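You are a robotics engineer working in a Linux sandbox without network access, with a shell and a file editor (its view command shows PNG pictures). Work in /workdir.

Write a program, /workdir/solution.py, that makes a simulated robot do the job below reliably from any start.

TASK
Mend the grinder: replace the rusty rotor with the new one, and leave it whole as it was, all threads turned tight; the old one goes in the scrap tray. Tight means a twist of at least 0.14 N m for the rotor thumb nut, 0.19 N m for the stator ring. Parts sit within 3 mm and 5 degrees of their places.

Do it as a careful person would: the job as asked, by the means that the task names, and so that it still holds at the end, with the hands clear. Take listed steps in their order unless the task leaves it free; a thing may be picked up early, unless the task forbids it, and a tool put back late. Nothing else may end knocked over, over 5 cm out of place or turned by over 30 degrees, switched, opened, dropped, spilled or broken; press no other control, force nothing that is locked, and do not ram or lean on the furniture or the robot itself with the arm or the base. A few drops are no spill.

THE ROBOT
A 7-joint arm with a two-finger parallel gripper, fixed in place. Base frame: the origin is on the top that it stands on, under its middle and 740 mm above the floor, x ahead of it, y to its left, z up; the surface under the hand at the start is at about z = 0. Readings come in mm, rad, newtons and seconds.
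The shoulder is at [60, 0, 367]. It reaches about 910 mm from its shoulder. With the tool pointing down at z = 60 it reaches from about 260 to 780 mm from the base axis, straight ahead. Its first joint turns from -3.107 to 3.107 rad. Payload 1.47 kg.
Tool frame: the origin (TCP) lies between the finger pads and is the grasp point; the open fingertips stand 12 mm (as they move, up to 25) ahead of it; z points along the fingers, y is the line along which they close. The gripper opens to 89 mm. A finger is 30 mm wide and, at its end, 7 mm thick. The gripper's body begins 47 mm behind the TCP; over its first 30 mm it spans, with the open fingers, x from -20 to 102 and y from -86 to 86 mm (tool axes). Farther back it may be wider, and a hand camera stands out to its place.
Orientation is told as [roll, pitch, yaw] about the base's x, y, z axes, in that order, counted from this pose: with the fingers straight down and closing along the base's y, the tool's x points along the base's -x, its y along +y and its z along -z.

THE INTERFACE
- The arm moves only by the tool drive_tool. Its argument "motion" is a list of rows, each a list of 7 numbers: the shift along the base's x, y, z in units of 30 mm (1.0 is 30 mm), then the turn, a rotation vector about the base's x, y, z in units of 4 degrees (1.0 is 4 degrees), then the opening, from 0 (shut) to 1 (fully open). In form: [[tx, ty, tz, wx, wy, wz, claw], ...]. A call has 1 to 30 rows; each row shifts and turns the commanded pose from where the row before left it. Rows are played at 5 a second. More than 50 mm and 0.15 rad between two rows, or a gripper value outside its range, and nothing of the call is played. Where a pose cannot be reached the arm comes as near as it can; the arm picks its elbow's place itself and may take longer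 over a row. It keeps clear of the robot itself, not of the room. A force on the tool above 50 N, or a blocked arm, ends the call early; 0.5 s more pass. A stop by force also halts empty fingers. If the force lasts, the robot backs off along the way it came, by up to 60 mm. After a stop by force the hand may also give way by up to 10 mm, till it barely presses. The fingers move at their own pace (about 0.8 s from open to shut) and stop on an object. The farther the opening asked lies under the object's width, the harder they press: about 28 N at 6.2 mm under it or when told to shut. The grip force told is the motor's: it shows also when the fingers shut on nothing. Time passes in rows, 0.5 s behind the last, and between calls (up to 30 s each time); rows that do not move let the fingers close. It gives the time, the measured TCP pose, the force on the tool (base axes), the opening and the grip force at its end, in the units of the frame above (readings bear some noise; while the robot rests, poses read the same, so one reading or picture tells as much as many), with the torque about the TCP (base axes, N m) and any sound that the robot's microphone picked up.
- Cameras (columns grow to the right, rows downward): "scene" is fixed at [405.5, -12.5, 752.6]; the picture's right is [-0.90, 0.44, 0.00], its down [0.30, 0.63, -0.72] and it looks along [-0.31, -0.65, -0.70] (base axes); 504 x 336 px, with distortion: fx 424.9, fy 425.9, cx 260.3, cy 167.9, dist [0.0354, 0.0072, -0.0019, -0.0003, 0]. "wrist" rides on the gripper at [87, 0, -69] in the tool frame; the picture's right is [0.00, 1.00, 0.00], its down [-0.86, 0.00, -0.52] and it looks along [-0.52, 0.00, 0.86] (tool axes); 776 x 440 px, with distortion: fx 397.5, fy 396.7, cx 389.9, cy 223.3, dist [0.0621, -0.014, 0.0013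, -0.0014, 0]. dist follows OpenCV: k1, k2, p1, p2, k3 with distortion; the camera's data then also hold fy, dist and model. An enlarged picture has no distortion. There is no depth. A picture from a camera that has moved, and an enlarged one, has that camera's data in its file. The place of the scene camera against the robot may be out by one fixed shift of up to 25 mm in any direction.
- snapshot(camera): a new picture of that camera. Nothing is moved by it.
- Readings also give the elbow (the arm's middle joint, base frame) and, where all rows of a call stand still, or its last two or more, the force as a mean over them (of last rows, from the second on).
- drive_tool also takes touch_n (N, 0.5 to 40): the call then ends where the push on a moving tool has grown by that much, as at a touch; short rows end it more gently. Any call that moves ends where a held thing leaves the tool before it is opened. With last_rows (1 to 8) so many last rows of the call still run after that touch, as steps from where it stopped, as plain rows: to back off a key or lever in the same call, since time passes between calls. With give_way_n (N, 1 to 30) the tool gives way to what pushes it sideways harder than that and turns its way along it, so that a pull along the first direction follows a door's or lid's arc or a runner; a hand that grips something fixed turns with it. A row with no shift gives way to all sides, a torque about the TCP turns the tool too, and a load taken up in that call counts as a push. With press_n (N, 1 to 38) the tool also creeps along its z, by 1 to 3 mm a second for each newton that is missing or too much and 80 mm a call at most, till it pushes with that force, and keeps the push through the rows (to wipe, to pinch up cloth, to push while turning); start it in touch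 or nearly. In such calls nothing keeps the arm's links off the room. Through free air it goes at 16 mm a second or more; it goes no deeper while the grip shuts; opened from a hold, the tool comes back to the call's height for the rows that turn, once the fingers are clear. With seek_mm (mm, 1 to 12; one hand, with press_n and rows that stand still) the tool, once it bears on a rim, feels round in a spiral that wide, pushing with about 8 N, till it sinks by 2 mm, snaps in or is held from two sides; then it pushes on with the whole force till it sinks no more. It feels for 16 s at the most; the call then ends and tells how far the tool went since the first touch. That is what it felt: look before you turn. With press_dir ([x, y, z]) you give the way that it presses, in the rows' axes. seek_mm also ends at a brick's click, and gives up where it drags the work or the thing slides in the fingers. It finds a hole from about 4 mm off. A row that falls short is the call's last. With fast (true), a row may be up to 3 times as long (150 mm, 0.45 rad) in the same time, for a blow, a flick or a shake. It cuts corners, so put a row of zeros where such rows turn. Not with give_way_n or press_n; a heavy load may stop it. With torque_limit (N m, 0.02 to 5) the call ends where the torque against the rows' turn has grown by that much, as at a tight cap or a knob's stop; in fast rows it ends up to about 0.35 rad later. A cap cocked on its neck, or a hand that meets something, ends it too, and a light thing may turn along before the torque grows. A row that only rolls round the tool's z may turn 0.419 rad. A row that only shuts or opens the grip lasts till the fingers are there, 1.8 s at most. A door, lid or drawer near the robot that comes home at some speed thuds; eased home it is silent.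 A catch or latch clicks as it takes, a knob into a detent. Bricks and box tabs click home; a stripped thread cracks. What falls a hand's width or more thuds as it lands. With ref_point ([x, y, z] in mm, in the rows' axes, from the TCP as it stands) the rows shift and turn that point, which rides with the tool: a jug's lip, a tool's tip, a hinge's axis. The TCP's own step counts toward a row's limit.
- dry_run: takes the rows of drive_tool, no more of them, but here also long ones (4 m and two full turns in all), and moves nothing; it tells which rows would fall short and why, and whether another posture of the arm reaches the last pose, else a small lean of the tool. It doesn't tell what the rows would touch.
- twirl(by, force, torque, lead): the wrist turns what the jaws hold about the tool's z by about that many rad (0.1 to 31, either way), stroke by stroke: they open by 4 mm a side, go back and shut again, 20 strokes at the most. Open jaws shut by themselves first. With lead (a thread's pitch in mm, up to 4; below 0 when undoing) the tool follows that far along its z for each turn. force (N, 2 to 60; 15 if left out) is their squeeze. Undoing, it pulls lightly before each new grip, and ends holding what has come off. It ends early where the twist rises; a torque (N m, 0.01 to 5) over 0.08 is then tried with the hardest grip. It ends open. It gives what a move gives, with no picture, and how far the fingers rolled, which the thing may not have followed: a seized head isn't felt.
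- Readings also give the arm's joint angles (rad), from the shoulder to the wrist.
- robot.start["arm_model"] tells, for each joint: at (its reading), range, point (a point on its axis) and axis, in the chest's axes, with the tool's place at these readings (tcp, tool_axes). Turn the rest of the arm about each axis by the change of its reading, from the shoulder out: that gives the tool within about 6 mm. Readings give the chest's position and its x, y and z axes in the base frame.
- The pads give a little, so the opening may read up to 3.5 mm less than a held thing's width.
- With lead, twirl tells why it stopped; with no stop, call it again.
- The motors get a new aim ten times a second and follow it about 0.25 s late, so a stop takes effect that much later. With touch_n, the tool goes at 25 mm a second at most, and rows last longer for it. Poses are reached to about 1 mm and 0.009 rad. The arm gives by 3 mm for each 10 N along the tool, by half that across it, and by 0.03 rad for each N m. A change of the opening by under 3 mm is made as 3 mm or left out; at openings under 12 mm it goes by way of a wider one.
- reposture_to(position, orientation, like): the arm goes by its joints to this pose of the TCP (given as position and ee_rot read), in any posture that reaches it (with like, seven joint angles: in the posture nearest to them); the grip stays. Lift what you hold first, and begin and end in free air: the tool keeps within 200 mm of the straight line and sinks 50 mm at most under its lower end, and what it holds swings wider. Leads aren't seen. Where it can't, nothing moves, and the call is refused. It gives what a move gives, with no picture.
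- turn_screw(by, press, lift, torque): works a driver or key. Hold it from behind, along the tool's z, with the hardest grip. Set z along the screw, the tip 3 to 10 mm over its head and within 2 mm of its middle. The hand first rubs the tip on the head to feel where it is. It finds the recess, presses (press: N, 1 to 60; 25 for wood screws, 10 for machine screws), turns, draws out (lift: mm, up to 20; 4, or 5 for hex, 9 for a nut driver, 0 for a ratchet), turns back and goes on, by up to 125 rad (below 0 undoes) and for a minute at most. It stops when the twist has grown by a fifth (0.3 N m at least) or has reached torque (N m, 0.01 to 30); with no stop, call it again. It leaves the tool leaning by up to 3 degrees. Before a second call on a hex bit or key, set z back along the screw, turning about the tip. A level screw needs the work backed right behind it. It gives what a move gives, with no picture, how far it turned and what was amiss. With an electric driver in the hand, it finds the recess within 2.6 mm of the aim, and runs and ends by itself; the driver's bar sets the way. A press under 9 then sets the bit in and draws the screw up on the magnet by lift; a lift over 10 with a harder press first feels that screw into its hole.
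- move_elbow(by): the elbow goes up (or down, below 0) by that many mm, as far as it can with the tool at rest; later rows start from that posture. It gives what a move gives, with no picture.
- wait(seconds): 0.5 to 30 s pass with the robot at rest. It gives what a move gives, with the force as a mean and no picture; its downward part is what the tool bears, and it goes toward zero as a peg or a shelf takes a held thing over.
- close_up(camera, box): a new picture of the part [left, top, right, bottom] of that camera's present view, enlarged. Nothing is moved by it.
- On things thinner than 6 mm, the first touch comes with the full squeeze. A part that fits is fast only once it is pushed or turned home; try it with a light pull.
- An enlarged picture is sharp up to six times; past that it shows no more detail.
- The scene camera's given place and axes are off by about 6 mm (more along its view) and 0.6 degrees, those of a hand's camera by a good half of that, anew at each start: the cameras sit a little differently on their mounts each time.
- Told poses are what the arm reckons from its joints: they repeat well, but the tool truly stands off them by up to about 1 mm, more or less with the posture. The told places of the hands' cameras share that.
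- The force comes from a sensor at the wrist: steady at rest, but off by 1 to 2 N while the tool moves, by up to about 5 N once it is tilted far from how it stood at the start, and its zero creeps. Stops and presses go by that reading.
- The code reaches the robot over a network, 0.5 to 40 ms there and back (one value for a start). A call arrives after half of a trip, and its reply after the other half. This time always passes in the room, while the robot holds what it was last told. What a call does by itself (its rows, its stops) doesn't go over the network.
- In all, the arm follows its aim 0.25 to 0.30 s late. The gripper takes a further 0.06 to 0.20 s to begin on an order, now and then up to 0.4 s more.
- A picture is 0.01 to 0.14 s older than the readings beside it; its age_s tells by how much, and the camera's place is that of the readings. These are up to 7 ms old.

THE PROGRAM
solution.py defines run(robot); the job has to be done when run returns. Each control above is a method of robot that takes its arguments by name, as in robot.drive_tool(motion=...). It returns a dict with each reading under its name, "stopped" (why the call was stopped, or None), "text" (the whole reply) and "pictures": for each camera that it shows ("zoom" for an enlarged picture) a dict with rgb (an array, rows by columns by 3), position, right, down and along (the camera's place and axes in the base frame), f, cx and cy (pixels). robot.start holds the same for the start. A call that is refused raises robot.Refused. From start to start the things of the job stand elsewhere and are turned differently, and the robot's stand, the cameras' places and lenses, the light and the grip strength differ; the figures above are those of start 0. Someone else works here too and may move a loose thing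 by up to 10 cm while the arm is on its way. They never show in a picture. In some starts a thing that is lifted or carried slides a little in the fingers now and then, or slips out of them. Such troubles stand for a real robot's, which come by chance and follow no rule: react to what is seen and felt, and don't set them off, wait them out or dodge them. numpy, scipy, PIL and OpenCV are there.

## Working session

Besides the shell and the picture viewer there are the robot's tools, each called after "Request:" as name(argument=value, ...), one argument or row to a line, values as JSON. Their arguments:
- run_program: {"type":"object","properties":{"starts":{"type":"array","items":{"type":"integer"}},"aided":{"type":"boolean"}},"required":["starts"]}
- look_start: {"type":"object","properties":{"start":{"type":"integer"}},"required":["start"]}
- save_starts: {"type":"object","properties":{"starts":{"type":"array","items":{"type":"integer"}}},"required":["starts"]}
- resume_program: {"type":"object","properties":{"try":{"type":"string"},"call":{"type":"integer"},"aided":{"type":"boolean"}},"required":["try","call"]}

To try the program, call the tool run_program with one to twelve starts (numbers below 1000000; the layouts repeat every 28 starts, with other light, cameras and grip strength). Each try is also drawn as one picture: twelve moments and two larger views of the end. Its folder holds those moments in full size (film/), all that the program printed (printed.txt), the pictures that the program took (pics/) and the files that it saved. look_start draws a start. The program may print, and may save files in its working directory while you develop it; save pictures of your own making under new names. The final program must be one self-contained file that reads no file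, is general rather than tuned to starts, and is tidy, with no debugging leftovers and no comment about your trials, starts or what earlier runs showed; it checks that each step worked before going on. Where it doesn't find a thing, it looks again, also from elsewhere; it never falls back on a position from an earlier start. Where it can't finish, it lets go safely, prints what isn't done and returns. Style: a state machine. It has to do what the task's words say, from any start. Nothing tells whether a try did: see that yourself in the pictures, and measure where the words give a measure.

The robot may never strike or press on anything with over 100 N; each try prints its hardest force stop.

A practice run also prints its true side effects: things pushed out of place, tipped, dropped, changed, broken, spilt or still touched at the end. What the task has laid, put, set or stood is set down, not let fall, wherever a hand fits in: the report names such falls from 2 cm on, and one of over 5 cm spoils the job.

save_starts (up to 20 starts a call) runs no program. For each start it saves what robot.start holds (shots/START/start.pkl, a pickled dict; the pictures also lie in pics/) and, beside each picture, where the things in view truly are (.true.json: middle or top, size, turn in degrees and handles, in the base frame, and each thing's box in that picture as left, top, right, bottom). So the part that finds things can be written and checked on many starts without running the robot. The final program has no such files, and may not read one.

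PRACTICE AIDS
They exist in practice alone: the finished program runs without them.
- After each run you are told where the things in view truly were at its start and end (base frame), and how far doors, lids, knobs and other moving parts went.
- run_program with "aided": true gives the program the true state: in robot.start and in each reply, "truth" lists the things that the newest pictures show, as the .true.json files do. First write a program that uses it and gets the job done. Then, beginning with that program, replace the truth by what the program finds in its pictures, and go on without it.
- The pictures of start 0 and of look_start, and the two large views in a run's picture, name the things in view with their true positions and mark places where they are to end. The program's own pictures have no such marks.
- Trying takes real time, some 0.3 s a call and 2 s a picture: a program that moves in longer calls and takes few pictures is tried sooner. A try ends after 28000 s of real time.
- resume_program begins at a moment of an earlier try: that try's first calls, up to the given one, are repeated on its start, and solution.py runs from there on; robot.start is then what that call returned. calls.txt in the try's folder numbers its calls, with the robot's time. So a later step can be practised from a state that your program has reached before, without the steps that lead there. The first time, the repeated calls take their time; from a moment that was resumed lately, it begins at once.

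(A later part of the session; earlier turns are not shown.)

View /tmp/scene1.png

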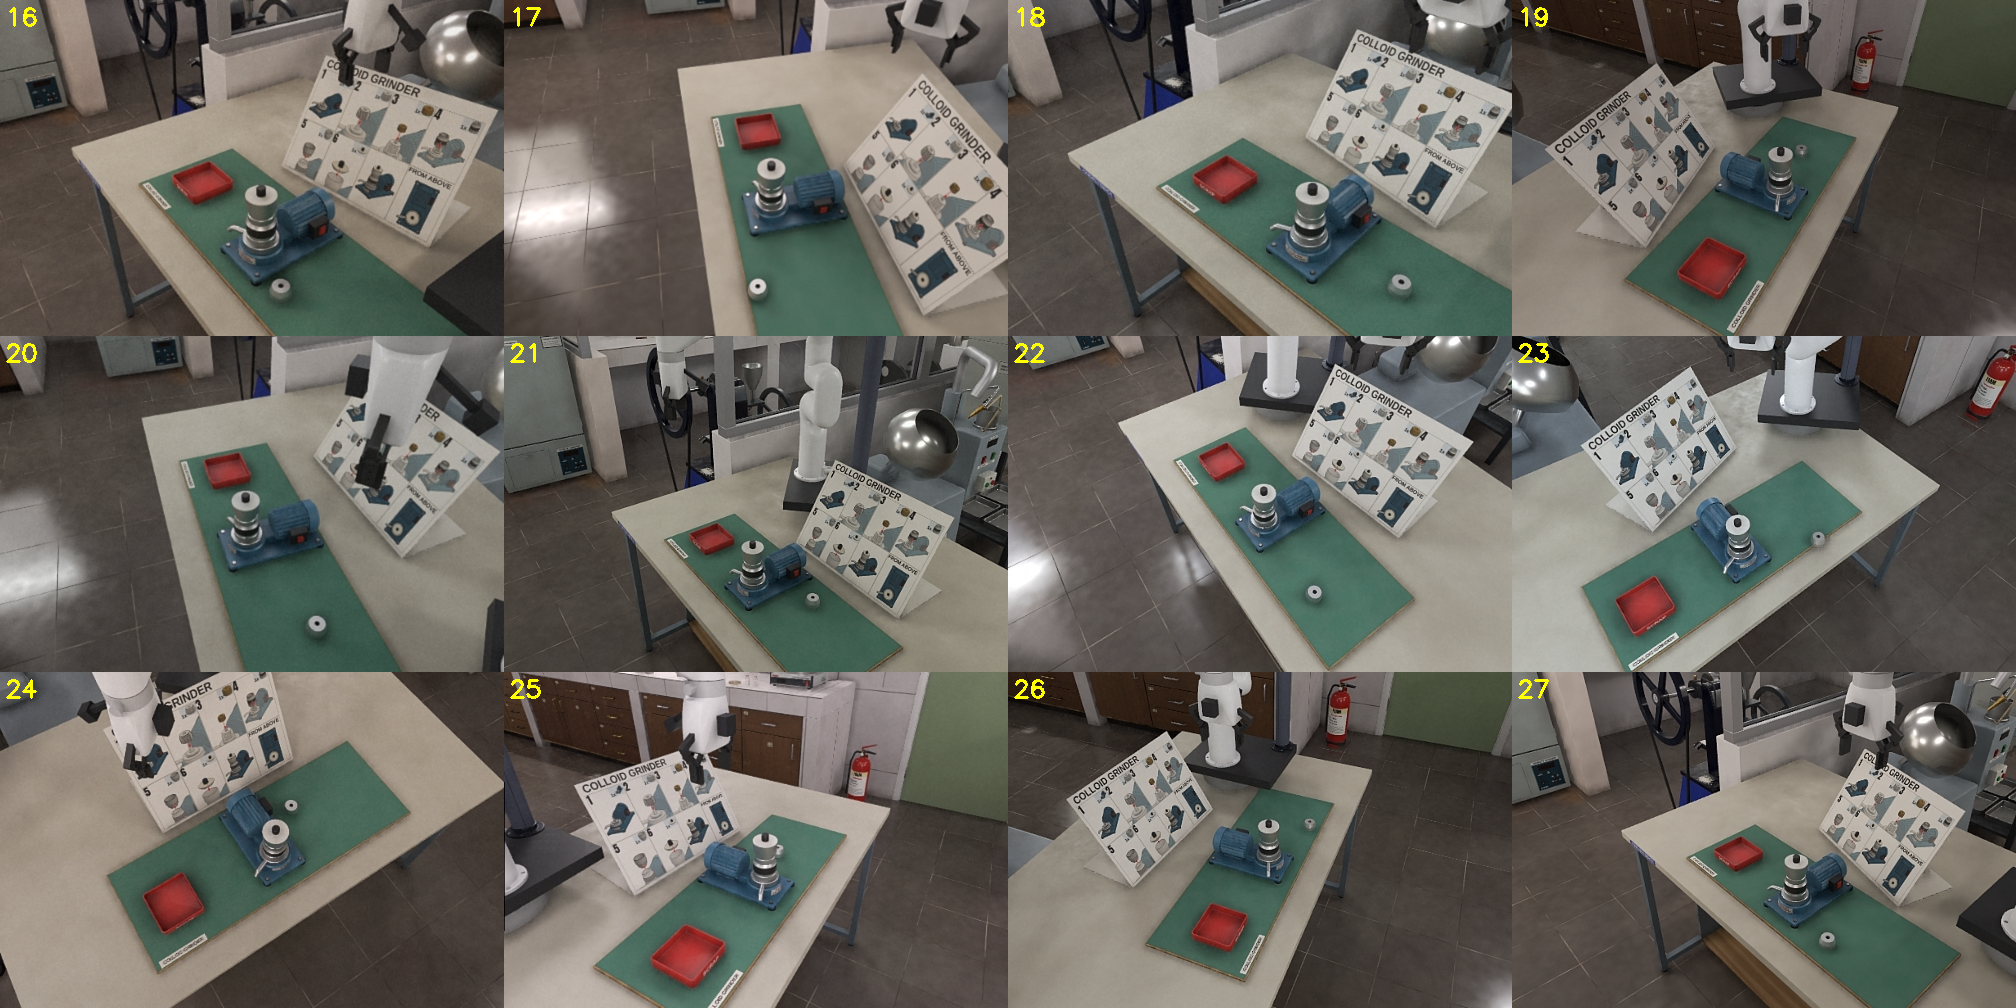

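```bash
cd /workdir; cat shots/1/pics/000_scene.true.json; echo; cat shots/1/pics/000_wrist.true.json; echo;  cat shots/4/pics/000_scene.true.json; echo; cat > solution.py <<'E'
import numpy as np, cv2
from scipy.spatial.transform import Rotation as Rot
R0=np.diag([-1.,1,-1])
def run(robot):
    st={'r':robot.start}
    def go(p,rpy,claw=1.0):
        r=st['r']
        p0=np.array(r['position']); Ra=Rot.from_euler('xyz',r['ee_rot']); Rb=Rot.from_euler('xyz',rpy)
        d=np.array(p)-p0; w=(Rb*Ra.inv()).as_rotvec()
        n=int(max(1,np.ceil(np.linalg.norm(d)/40),np.ceil(np.linalg.norm(w)/0.13)))
        row=list(d/n/30)+list(w/n/np.radians(4))+[claw]
        r=robot.drive_tool(motion=[row]*n); st['r']=r
        print(r['text']); print(r.keys(), r['pictures'].keys())
        return r
    r=robot.close_up(camera='scene',box=[269,23,471,218]); print(r['text'], {k:(v if k!='rgb' else v.shape) for k,v in r['pictures']['zoom'].items()})
    robot.close_up(camera='scene',box=[270,40,380,130])
    robot.close_up(camera='scene',box=[360,70,470,160])
    robot.close_up(camera='scene',box=[270,90,400,190])
    robot.close_up(camera='scene',box=[185,170,310,290])
    go([100,-560,400],[0,0,0])
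    go([230,-525,300],[0,0,0])
    robot.snapshot(camera='wrist')
    go([230,-525,215],[0,0,0])
    robot.snapshot(camera='wrist')
    r=robot.close_up(camera='wrist',box=[288,60,488,260]); print(r['text'], {k:(v if k!='rgb' else v.shape) for k,v in r['pictures']['zoom'].items()})
    go([230,-525,300],[0,0,0])
    go([100,-560,300],[0,0,np.pi*0.5])
    go([20,-580,260],[0,0,np.pi*0.95])
    robot.snapshot(camera='wrist')
E
```

```text
{"time_s": 0.0, "things": [{"name": "new rotor", "centre": [328.0, -419.0, 21.0], "size": [40.0, 40.0, 24.0], "yaw": 126.0, "tilt": 0, "foot_top_z": [9.0, 33.0], "box": [259, 279, 281, 303]}, {"name": "grinder hopper", "centre": [330.0, -525.0, 134.0], "size": [58.0, 58.0, 50.0], "yaw": 90.0, "tilt": 0, "foot_top_z": [109.0, 159.0], "box": [233, 199, 265, 223]}, {"name": "hopper lid", "centre": [330.0, -525.0, 165.0], "size": [59.0, 59.0, 26.0], "yaw": 90.0, "tilt": 0, "foot_top_z": [152.0, 178.0], "box": [233, 187, 265, 207]}, {"name": "stator ring", "centre": [330.0, -525.0, 89.0], "size": [58.0, 58.0, 60.0], "yaw": 90.0, "tilt": 0, "foot_top_z": [59.0, 119.0], "box": [234, 214, 265, 247]}, {"name": "scrap", "top": [305.0, -795.0, 13.0], "size": [104.0, 104.0], "yaw": 90.0}, {"name": "colloid grinder", "centre": [273.0, -532.0, 56.0], "size": [140.0, 236.0, 95.0], "yaw": 90.0, "tilt": 0, "foot_top_z": [9.0, 104.0], "box": [215, 200, 340, 285]}, {"name": "grinder leaflet", "centre": [5.0, -473.0, 133.0], "size": [420.0, 193.0, 265.0], "yaw": 95.0, "tilt": 0, "foot_top_z": [0.0, 265.0], "box": [313, 81, 522, 333]}, {"name": "grinder kit board", "centre": [285.0, -525.0, 5.0], "size": [760.0, 280.0, 9.0], "yaw": 90.0, "tilt": 0, "foot_top_z": [0.0, 9.0], "box": [170, 148, 405, 339]}]}
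{"time_s": 0.0, "things": [{"name": "new rotor", "centre": [328.0, -419.0, 21.0], "size": [40.0, 40.0, 24.0], "yaw": 126.0, "tilt": 0, "foot_top_z": [9.0, 33.0], "box": [401, 137, 437, 174]}, {"name": "grinder hopper", "centre": [330.0, -525.0, 134.0], "size": [58.0, 58.0, 50.0], "yaw": 90.0, "tilt": 0, "foot_top_z": [109.0, 159.0], "box": [273, 175, 341, 220]}, {"name": "hopper lid", "centre": [330.0, -525.0, 165.0], "size": [59.0, 59.0, 26.0], "yaw": 90.0, "tilt": 0, "foot_top_z": [152.0, 178.0], "box": [266, 189, 339, 252]}, {"name": "stator ring", "centre": [330.0, -525.0, 89.0], "size": [58.0, 58.0, 60.0], "yaw": 90.0, "tilt": 0, "foot_top_z": [59.0, 119.0], "box": [284, 147, 348, 205]}, {"name": "scrap", "top": [305.0, -795.0, 13.0], "size": [104.0, 104.0], "yaw": 90.0}, {"name": "colloid grinder", "centre": [273.0, -532.0, 56.0], "size": [140.0, 236.0, 95.0], "yaw": 90.0, "tilt": 0, "foot_top_z": [9.0, 104.0], "box": [244, -3, 382, 204]}, {"name": "grinder leaflet", "centre": [5.0, -473.0, 133.0], "size": [420.0, 193.0, 265.0], "yaw": 95.0, "tilt": 0, "foot_top_z": [0.0, 265.0]}, {"name": "grinder kit board", "centre": [285.0, -525.0, 5.0], "size": [760.0, 280.0, 9.0], "yaw": 90.0, "tilt": 0, "foot_top_z": [0.0, 9.0], "box": [-22, -10, 719, 226]}]}
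{"time_s": 0.0, "things": [{"name": "new rotor", "centre": [593.0, -464.0, 21.0], "size": [40.0, 40.0, 24.0], "yaw": -130.0, "tilt": 0, "foot_top_z": [9.0, 33.0], "box": [294, 153, 307, 165]}, {"name": "grinder hopper", "centre": [325.0, -480.0, 134.0], "size": [58.0, 58.0, 50.0], "yaw": 0.0, "tilt": 0, "foot_top_z": [109.0, 159.0], "box": [237, 164, 261, 181]}, {"name": "hopper lid", "centre": [325.0, -480.0, 165.0], "size": [59.0, 59.0, 26.0], "yaw": 0.0, "tilt": 0, "foot_top_z": [152.0, 178.0], "box": [237, 153, 262, 169]}, {"name": "stator ring", "centre": [325.0, -480.0, 89.0], "size": [58.0, 58.0, 60.0], "yaw": 0.0, "tilt": 0, "foot_top_z": [59.0, 119.0], "box": [238, 175, 262, 201]}, {"name": "scrap", "top": [55.0, -455.0, 13.0], "size": [104.0, 104.0], "yaw": 0.0}, {"name": "colloid grinder", "centre": [318.0, -423.0, 56.0], "size": [140.0, 236.0, 95.0], "yaw": 0.0, "tilt": 0, "foot_top_z": [9.0, 104.0], "box": [188, 157, 281, 232]}, {"name": "scrap tray", "centre": [55.0, -455.0, 22.0], "size": [110.0, 110.0, 26.0], "yaw": 0.0, "tilt": 0, "foot_top_z": [9.0, 35.0], "box": [125, 237, 198, 299]}, {"name": "grinder kit board", "centre": [325.0, -435.0, 5.0], "size": [760.0, 280.0, 9.0], "yaw": 0.0, "tilt": 0, "foot_top_z": [0.0, 9.0], "box": [75, 132, 350, 339]}, {"name": "grinder leaflet", "centre": [345.0, -124.0, 133.0], "size": [420.0, 193.0, 265.0], "yaw": 10.0, "tilt": 0, "foot_top_z": [0.0, 265.0], "box": [73, 59, 228, 211]}]}
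```

Request:
run_program(
  starts=[0],
  aided=true,
)

```text
start 0: the program ran to its end; ended at 13 s after 15 calls; force stops 0; side effects: none; picture: runs/003_start0/film.png
truly, at the start (base frame, mm): new rotor middle [171.0, -402.0, 21.0], turned -9.0 degrees; grinder hopper middle [230.0, -525.0, 134.0], turned 90.0 degrees; hopper lid middle [230.0, -525.0, 165.0], turned 90.0 degrees; stator ring middle [230.0, -525.0, 89.0], turned 90.0 degrees; scrap top [205.0, -795.0, 13.0], turned 90.0 degrees; grinder leaflet middle [-176.0, -641.0, 133.0], turned 107.0 degrees
truly, at the end (base frame, mm): new rotor middle [171.0, -402.0, 21.0], turned -9.0 degrees; grinder hopper middle [230.0, -525.0, 134.0], turned 90.0 degrees; hopper lid middle [230.0, -525.0, 165.0], turned 90.0 degrees; stator ring middle [230.0, -525.0, 89.0], turned 90.0 degrees; scrap top [205.0, -795.0, 13.0], turned 90.0 degrees; colloid grinder middle [173.0, -532.0, 56.0], turned 90.0 degrees; grinder leaflet middle [-176.0, -641.0, 133.0], turned 107.0 degrees; grinder kit board middle [185.0, -525.0, 5.0], turned 90.0 degrees; scrap tray middle [205.0, -795.0, 22.0], turned 90.0 degrees
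d', 'text', 't', 'position', 'ee_rot', 'force', 'ft_torque', 'grip_width', 'grip_force', 'joint angles', 'elbow', "joints allow a turn about the tool's z of", 'chest position', 'chest axes', 'truth', 'pictures']) dict_keys([])
2.22 times; it has an f, cx and cy of its own {'position': array([ 141.9, -524.8,  284.6]), 'right': array([-0.0021,  1.    ,  0.0061]), 'down': array([ 0.8568, -0.0013,  0.5157]), 'along': array([ 0.5157,  0.0063, -0.8568]), 'f': 883.8, 'cx': 391.8, 'cy': 360.6, 'age_s': 0.114, 'rgb': (443, 776, 3)}
t: 6.6
position: [230.0, -523.8, 298.5]
ee_rot: [-0.003, -0.002, 0.002]
force: [0.3, -0.3, -0.3]
ft_torque: [0.04, 0.06, -0.01]
grip_width: 88.8
grip_force: 0.0
joint angles: [-1.473, 0.297, 0.244, 1.756, -0.079, 1.094, 1.937]
elbow: [85.9, -132.9, 631.9]
joints allow a turn about the tool's z of: [1.222, -5.585]
chest position: [-0.0, -0.0, 366.9]
chest axes: [[1.0, 0.0, 0.0], [0.0, 1.0, 0.0], [0.0, 0.0, 1.0]]
dict_keys(['stopped', 'text', 't', 'position', 'ee_rot', 'force', 'ft_torque', 'grip_width', 'grip_force', 'joint angles', 'elbow', "joints allow a turn about the tool's z of", 'chest position', 'chest axes', 'truth', 'pictures']) dict_keys([])
t: 9.8
position: [100.5, -561.2, 300.2]
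ee_rot: [-0.007, 0.002, 1.569]
force: [0.2, 0.3, 0.2]
ft_torque: [-0.04, 0.04, -0.01]
grip_width: 88.8
grip_force: 0.1
joint angles: [-1.845, 0.353, 0.401, 1.693, -0.143, 1.122, 0.168]
elbow: [40.0, -147.0, 624.8]
joints allow a turn about the tool's z of: [2.967, -3.665]
chest position: [-0.0, -0.0, 366.9]
chest axes: [[1.0, 0.0, 0.0], [0.0, 1.0, 0.0], [0.0, 0.0, 1.0]]
dict_keys(['stopped', 'text', 't', 'position', 'ee_rot', 'force', 'ft_torque', 'grip_width', 'grip_force', 'joint angles', 'elbow', "joints allow a turn about the tool's z of", 'chest position', 'chest axes', 'truth', 'pictures']) dict_keys([])
t: 12.5
position: [19.3, -580.2, 259.7]
ee_rot: [0.005, 0.0, 2.988]
force: [0.5, 0.0, -0.2]
ft_torque: [0.0, 0.07, 0.0]
grip_width: 88.8
grip_force: 0.0
joint angles: [-2.089, 0.485, 0.543, 1.665, -0.279, 1.063, -1.309]
elbow: [-4.0, -166.9, 605.2]
joints allow a turn about the tool's z of: [4.712, -2.094]
chest position: [-0.0, -0.0, 366.9]
chest axes: [[1.0, 0.0, 0.0], [0.0, 1.0, 0.0], [0.0, 0.0, 1.0]]
dict_keys(['stopped', 'text', 't', 'position', 'ee_rot', 'force', 'ft_torque', 'grip_width', 'grip_force', 'joint angles', 'elbow', "joints allow a turn about the tool's z of", 'chest position', 'chest axes', 'truth', 'pictures']) dict_keys([])
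```

```bash
cd /workdir; ls runs/003_start0 runs/003_start0/pics; cat runs/003_start0/calls.txt; head -30 runs/003_start0/printed.txt; grep -n -B3 -A3 "2.22" runs/003_start0/printed.txt | cut -c1-400
```

```text
runs/003_start0:
calls.txt
film
film.png
pics
printed.txt
solution.py

runs/003_start0/pics:
000_scene.json
000_scene.png
000_wrist.json
000_wrist.png
001_zoom.json
001_zoom.png
002_zoom.json
002_zoom.png
003_zoom.json
003_zoom.png
004_zoom.json
004_zoom.png
005_zoom.json
005_zoom.png
008_wrist.json
008_wrist.png
011_wrist.json
011_wrist.png
012_zoom.json
012_zoom.png
017_wrist.json
017_wrist.png
1 0.0 s close_up
2 0.1 s close_up
3 0.1 s close_up
4 0.1 s close_up
5 0.1 s close_up
6 2.5 s drive_tool
7 4.2 s drive_tool
8 4.2 s snapshot
9 5.4 s drive_tool
10 5.4 s snapshot
11 5.4 s close_up
12 6.6 s drive_tool
13 9.8 s drive_tool
14 12.5 s drive_tool
15 12.5 s snapshot
1.71 times; it has an f, cx and cy of its own {'position': array([405.5, -12.5, 752.6]), 'right': array([-0.9002,  0.4354,  0.    ]), 'down': array([ 0.3031,  0.6266, -0.718 ]), 'along': array([-0.3126, -0.6464, -0.6961]), 'f': 727.5, 'cx': 65.7, 'cy': 246.0, 'age_s': 0.112, 'rgb': (332, 504, 3)}
t: 2.5
position: [100.2, -559.4, 400.3]
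ee_rot: [0.002, 0.004, -0.002]
force: [0.1, 0.0, -0.4]
ft_torque: [-0.01, 0.01, 0.0]
grip_width: 88.8
grip_force: 0.1
joint angles: [-1.658, 0.295, 0.197, 1.461, -0.061, 1.391, 1.682]
elbow: [57.9, -134.9, 631.9]
joints allow a turn about the tool's z of: [1.396, -4.887]
chest position: [-0.0, -0.0, 366.9]
chest axes: [[1.0, 0.0, 0.0], [0.0, 1.0, 0.0], [0.0, 0.0, 1.0]]
dict_keys(['stopped', 'text', 't', 'position', 'ee_rot', 'force', 'ft_torque', 'grip_width', 'grip_force', 'joint angles', 'elbow', "joints allow a turn about the tool's z of", 'chest position', 'chest axes', 'truth', 'pictures']) dict_keys([])
t: 4.2
position: [230.5, -525.3, 300.0]
ee_rot: [-0.002, -0.005, 0.0]
force: [0.0, -0.4, 0.0]
ft_torque: [0.04, -0.01, 0.0]
grip_width: 88.8
grip_force: 0.1
joint angles: [-1.524, 0.304, 0.302, 1.747, -0.096, 1.101, 1.95]
elbow: [82.1, -135.1, 631.9]
joints allow a turn about the tool's z of: [1.222, -5.585]
chest position: [-0.0, -0.0, 366.9]
chest axes: [[1.0, 0.0001, 0.0], [-0.0001, 1.0, 0.0], [0.0, 0.0, 1.0]]
dict_keys(['stopped', 'text', 't', 'position', 'ee_rot', 'force', 'ft_torque', 'grip_width', 'grip_force', 'joint angles', 'elbow', "joints allow a turn about the tool's z of", 'chest position', 'chest axes', 'truth', 'pictures']) dict_keys([])
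t: 5.4
position: [229.9, -524.9, 215.8]
ee_rot: [0.005, 0.002, 0.002]
38-chest position: [-0.0, -0.0, 366.9]
39-chest axes: [[1.0, 0.0, 0.0], [0.0, 1.0, 0.0], [0.0, 0.0, 1.0]]
40-dict_keys(['stopped', 'text', 't', 'position', 'ee_rot', 'force', 'ft_torque', 'grip_width', 'grip_force', 'joint angles', 'elbow', "joints allow a turn about the tool's z of", 'chest position', 'chest axes', 'truth', 'pictures']) dict_keys([])
41:2.22 times; it has an f, cx and cy of its own {'position': array([ 141.9, -524.8,  284.6]), 'right': array([-0.0021,  1.    ,  0.0061]), 'down': array([ 0.8568, -0.0013,  0.5157]), 'along': array([ 0.5157,  0.0063, -0.8568]), 'f': 883.8, 'cx': 391.8, 'cy': 360.6, 'age_s': 0.114, 'rgb': (443, 776, 3)}
42-t: 6.6
43-position: [230.0, -523.8, 298.5]
44-ee_rot: [-0.003, -0.002, 0.002]
```

```bash
cd /workdir; cat > mont.py <<'E'
import sys,cv2,numpy as np
# usage: mont.py out ncols width files...
out,n,w=sys.argv[1],int(sys.argv[2]),int(sys.argv[3]); fs=sys.argv[4:]
ims=[]
for f in fs:
    im=cv2.imread(f); h=int(im.shape[0]*w/im.shape[1]); im=cv2.resize(im,(w,h),interpolation=cv2.INTER_CUBIC if w>im.shape[1] else cv2.INTER_AREA)
    cv2.putText(im,'/'.join(f.split('/')[-3:]).replace('pics/','')[-28:],(3,14),0,0.45,(0,255,255),1); ims.append(im)
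H=max(i.shape[0] for i in ims); ims=[np.pad(i,((0,H-i.shape[0]),(0,0),(0,0))) for i in ims]
while len(ims)%n: ims.append(np.zeros_like(ims[0]))
cv2.imwrite(out,np.vstack([np.hstack(ims[i:i+n]) for i in range(0,len(ims),n)]))
E
P=runs/003_start0/pics; python3 mont.py /tmp/a.png 2 776 $P/002_zoom.png $P/003_zoom.png $P/004_zoom.png $P/005_zoom.png; python3 mont.py /tmp/b.png 2 900 $P/008_wrist.png $P/011_wrist.png $P/012_zoom.png $P/017_wrist.png
```

```text
(no output)
```

View /tmp/a.png

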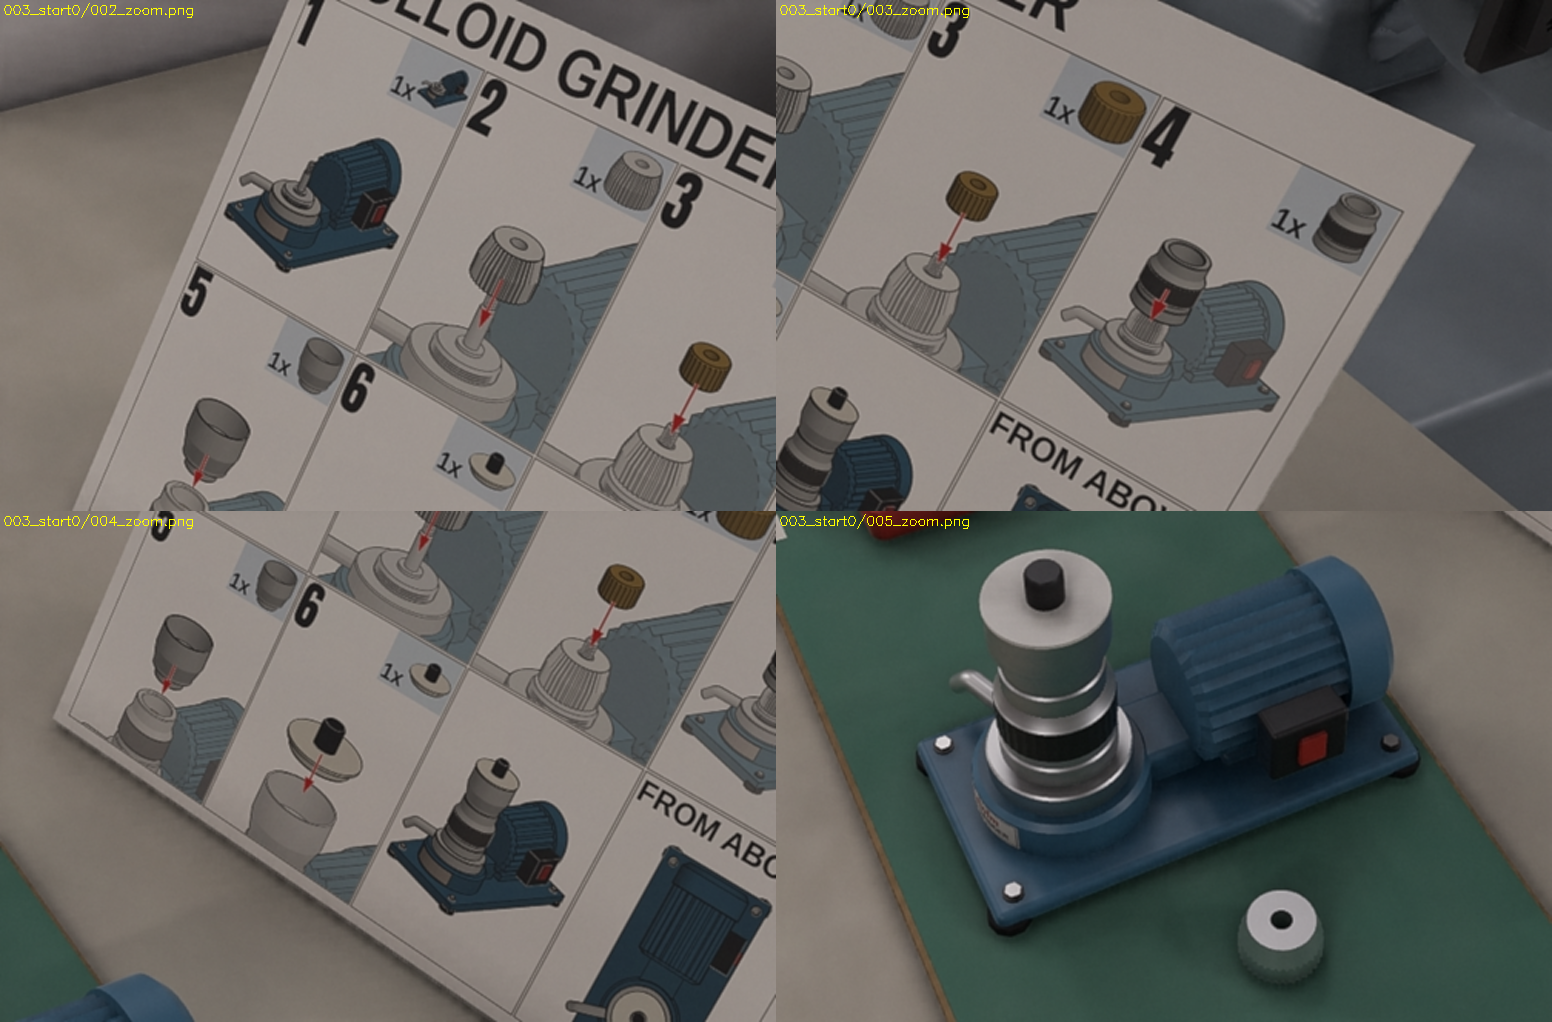

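View /tmp/b.png

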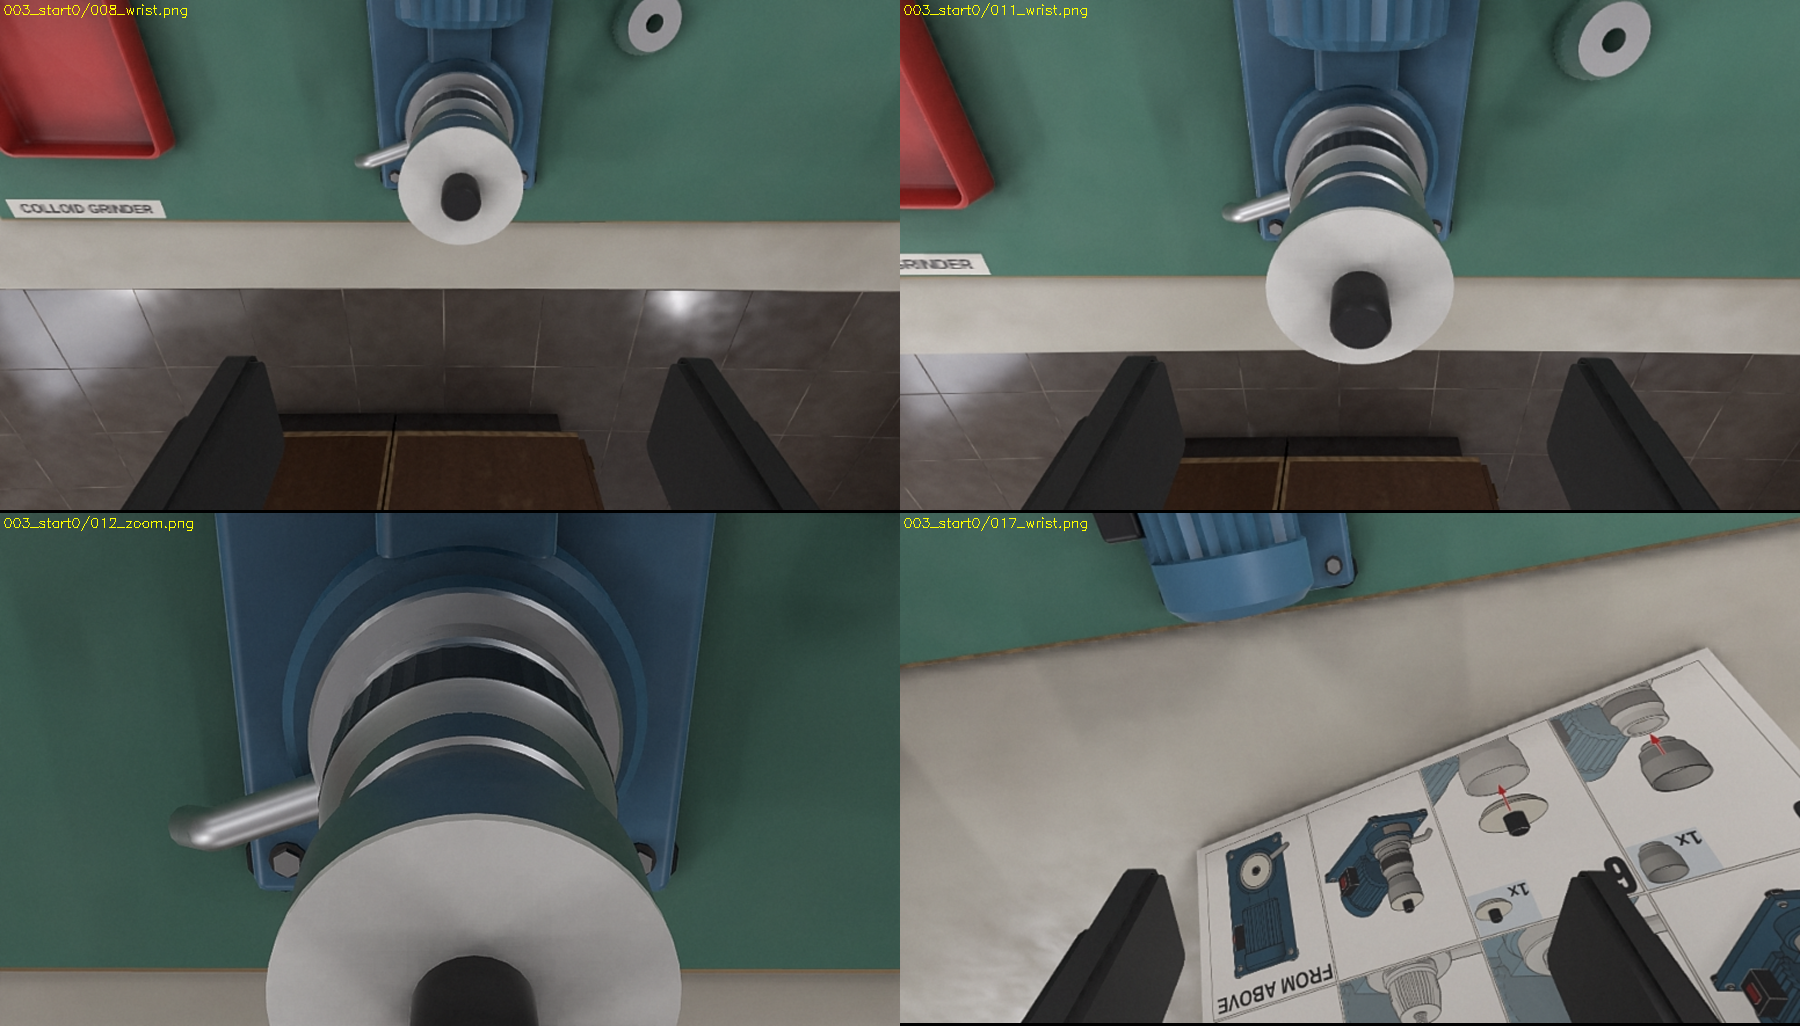

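```bash
cd /workdir; mkdir -p dev; cat > dev/lib0.py <<'E'
import numpy as np, cv2
from scipy.spatial.transform import Rotation as Rot
class A:
    def __init__(s,robot):
        s.robot=robot; s.r=robot.start; s.claw=min(1,s.r['grip_width']/88.8)
    @property
    def p(s): return np.array(s.r['position'])
    def show(s,tag):
        r=s.r
        print(tag,'t',r['t'],'p',r['position'],'rot',r['ee_rot'],'F',r['force'],'T',r['ft_torque'],'w',r['grip_width'],r['grip_force'],'stop',r['stopped'], {k:v for k,v in r.items() if k not in ('stopped','text','t','position','ee_rot','force','ft_torque','grip_width','grip_force','joint angles','elbow',"joints allow a turn about the tool's z of",'chest position','chest axes','truth','pictures','arm_model')})
        extra=[l for l in r['text'].split('\n') if l.split(':')[0] not in ('t','position','ee_rot','force','ft_torque','grip_width','grip_force','joint angles','elbow',"joints allow a turn about the tool's z of",'chest position','chest axes')]
        if extra: print('    TEXT',extra)
    def go(s,p,yaw=None,w=None,step=40,still=0,tag='go',rpy=None,**kw):
        r=s.r
        if w is not None: s.claw=float(np.clip(w/88.8,0,1))
        if yaw is None: yaw=r['ee_rot'][2]
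        Ra=Rot.from_euler('xyz',r['ee_rot']); Rb=Rot.from_euler('xyz',rpy if rpy is not None else [0,0,yaw])
        d=np.array(p)-s.p; wv=(Rb*Ra.inv()).as_rotvec()
        n=int(max(1,np.ceil(np.linalg.norm(d)/step),np.ceil(np.linalg.norm(wv)/0.13)))
        row=list(d/n/30)+list(wv/n/np.radians(4))+[s.claw]
        s.r=s.robot.drive_tool(motion=[row]*n+[[0]*6+[s.claw]]*still,**kw); s.show(tag); return s.r
    def rel(s,d,n=1,turn=0,still=0,tag='rel',**kw):
        row=list(np.array(d)/n/30)+[0,0,turn/n/np.radians(4),s.claw]
        s.r=s.robot.drive_tool(motion=[row]*n+[[0]*6+[s.claw]]*still,**kw); s.show(tag); return s.r
    def grip(s,w,n=1):
        s.claw=float(np.clip(w/88.8,0,1))
        s.r=s.robot.drive_tool(motion=[[0]*6+[s.claw]]*n); s.show('grip%g'%w); return s.r
    def call(s,name,**kw):
        s.r=getattr(s.robot,name)(**kw); s.show(name); return s.r
    def truth(s,cam='wrist'):
        r=s.robot.snapshot(camera=cam)
        for t in r.get('truth',[]):
            if t['name'] not in('grinder leaflet','grinder kit board','scrap','scrap tray'): print('    ',t)
        return r
E
cat dev/lib0.py > solution.py; cat >> solution.py <<'E'
def run(robot):
    a=A(robot)
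    a.go([100,-560,400],0)
    a.go([200,-300,300],0)
    a.go([200,-280,70],0)
    for i in range(3): a.rel([0,0,0])
    for i in range(6): a.rel([0.5,0,0])
    for i in range(6): a.rel([-0.5,0,0])
    for i in range(3): a.go([200,-280,70],0)
    for i in range(4): a.rel([0,0,0],turn=0.3,n=3)
    for i in range(4): a.go([200,-280,70],0)
    for w in (88.8,75,66,58,48,40,30,22,16,0):
        a.grip(w)
        a.go([200,-280,40],0)
        a.rel([0,0,-25],n=20,touch_n=3,tag='touch')
        a.call('wait',seconds=0.5)
        a.rel([0,0,20])
    a.grip(88.8)
    a.go([200,-280,300],0)
    print(robot.dry_run(motion=[[0,0,1,0,0,0,1]]))
    print(robot.dry_run(motion=[[30,0,1,0,0,0,1]]))
    print(robot.dry_run(motion=[[0,0,0,0,0,45,1],[0,0,0,0,0,45,1]]))
E
```

```text
(no output)
```

Request:
run_program(
  starts=[0],
  aided=true,
)

```text
start 0: the program ran to its end; ended at 95 s after 84 calls; force stops 0; side effects: none; picture: runs/004_start0/film.png
truly, at the start (base frame, mm): new rotor middle [171.0, -402.0, 21.0], turned -9.0 degrees; grinder hopper middle [230.0, -525.0, 134.0], turned 90.0 degrees; hopper lid middle [230.0, -525.0, 165.0], turned 90.0 degrees; stator ring middle [230.0, -525.0, 89.0], turned 90.0 degrees; scrap top [205.0, -795.0, 13.0], turned 90.0 degrees; grinder leaflet middle [-176.0, -641.0, 133.0], turned 107.0 degrees
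truly, at the end (base frame, mm): new rotor middle [171.0, -402.0, 21.0], turned -9.0 degrees; grinder hopper middle [230.0, -525.0, 134.0], turned 90.0 degrees; hopper lid middle [230.0, -525.0, 165.0], turned 90.0 degrees; stator ring middle [230.0, -525.0, 89.0], turned 90.0 degrees; scrap top [205.0, -795.0, 13.0], turned 90.0 degrees; colloid grinder middle [173.0, -532.0, 56.0], turned 90.0 degrees; grinder kit board middle [185.0, -525.0, 5.0], turned 90.0 degrees
0, 'tilt': 0, 'foot_top_z': [9.0, 104.0]}, {'name': 'grinder kit board', 'centre': [185.0, -525.0, 5.0], 'size': [760.0, 280.0, 9.0], 'yaw': 90.0, 'tilt': 0, 'foot_top_z': [0.0, 9.0]}], 'pictures': {}}
{'stopped': None, 'text': 'would fall short: row 1 (row 1: the arm is stretched; short by 405.0 mm and 0.0 rad; no clear posture reaches the last pose from here)', 'would fall short': 'row 1 (row 1: the arm is stretched; short by 405.0 mm and 0.0 rad; no clear posture reaches the last pose from here)', 'truth': [{'name': 'new rotor', 'centre': [171.0, -402.0, 21.0], 'size': [40.0, 40.0, 24.0], 'yaw': -9.0, 'tilt': 0, 'foot_top_z': [9.0, 33.0]}, {'name': 'grinder hopper', 'centre': [230.0, -525.0, 134.0], 'size': [58.0, 58.0, 50.0], 'yaw': 90.0, 'tilt': 0, 'foot_top_z': [109.0, 159.0]}, {'name': 'hopper lid', 'centre': [230.0, -525.0, 165.0], 'size': [59.0, 59.0, 26.0], 'yaw': 90.0, 'tilt': 0, 'foot_top_z': [152.0, 178.0]}, {'name': 'stator ring', 'centre': [230.0, -525.0, 89.0], 'size': [58.0, 58.0, 60.0], 'yaw': 90.0, 'tilt': 0, 'foot_top_z': [59.0, 119.0]}, {'name': 'scrap', 'top': [205.0, -795.0, 13.0], 'size': [104.0, 104.0], 'yaw': 90.0}, {'name': 'colloid grinder', 'centre': [173.0, -532.0, 56.0], 'size': [140.0, 236.0, 95.0], 'yaw': 90.0, 'tilt': 0, 'foot_top_z': [9.0, 104.0]}, {'name': 'grinder kit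 board', 'centre': [185.0, -525.0, 5.0], 'size': [760.0, 280.0, 9.0], 'yaw': 90.0, 'tilt': 0, 'foot_top_z': [0.0, 9.0]}], 'pictures': {}}
{'stopped': None, 'text': 'every row is in reach', 'every row is in reach': '', 'truth': [{'name': 'new rotor', 'centre': [171.0, -402.0, 21.0], 'size': [40.0, 40.0, 24.0], 'yaw': -9.0, 'tilt': 0, 'foot_top_z': [9.0, 33.0]}, {'name': 'grinder hopper', 'centre': [230.0, -525.0, 134.0], 'size': [58.0, 58.0, 50.0], 'yaw': 90.0, 'tilt': 0, 'foot_top_z': [109.0, 159.0]}, {'name': 'hopper lid', 'centre': [230.0, -525.0, 165.0], 'size': [59.0, 59.0, 26.0], 'yaw': 90.0, 'tilt': 0, 'foot_top_z': [152.0, 178.0]}, {'name': 'stator ring', 'centre': [230.0, -525.0, 89.0], 'size': [58.0, 58.0, 60.0], 'yaw': 90.0, 'tilt': 0, 'foot_top_z': [59.0, 119.0]}, {'name': 'scrap', 'top': [205.0, -795.0, 13.0], 'size': [104.0, 104.0], 'yaw': 90.0}, {'name': 'colloid grinder', 'centre': [173.0, -532.0, 56.0], 'size': [140.0, 236.0, 95.0], 'yaw': 90.0, 'tilt': 0, 'foot_top_z': [9.0, 104.0]}, {'name': 'grinder kit board', 'centre': [185.0, -525.0, 5.0], 'size': [760.0, 280.0, 9.0], 'yaw': 90.0, 'tilt': 0, 'foot_top_z': [0.0, 9.0]}], 'pictures': {}}
```

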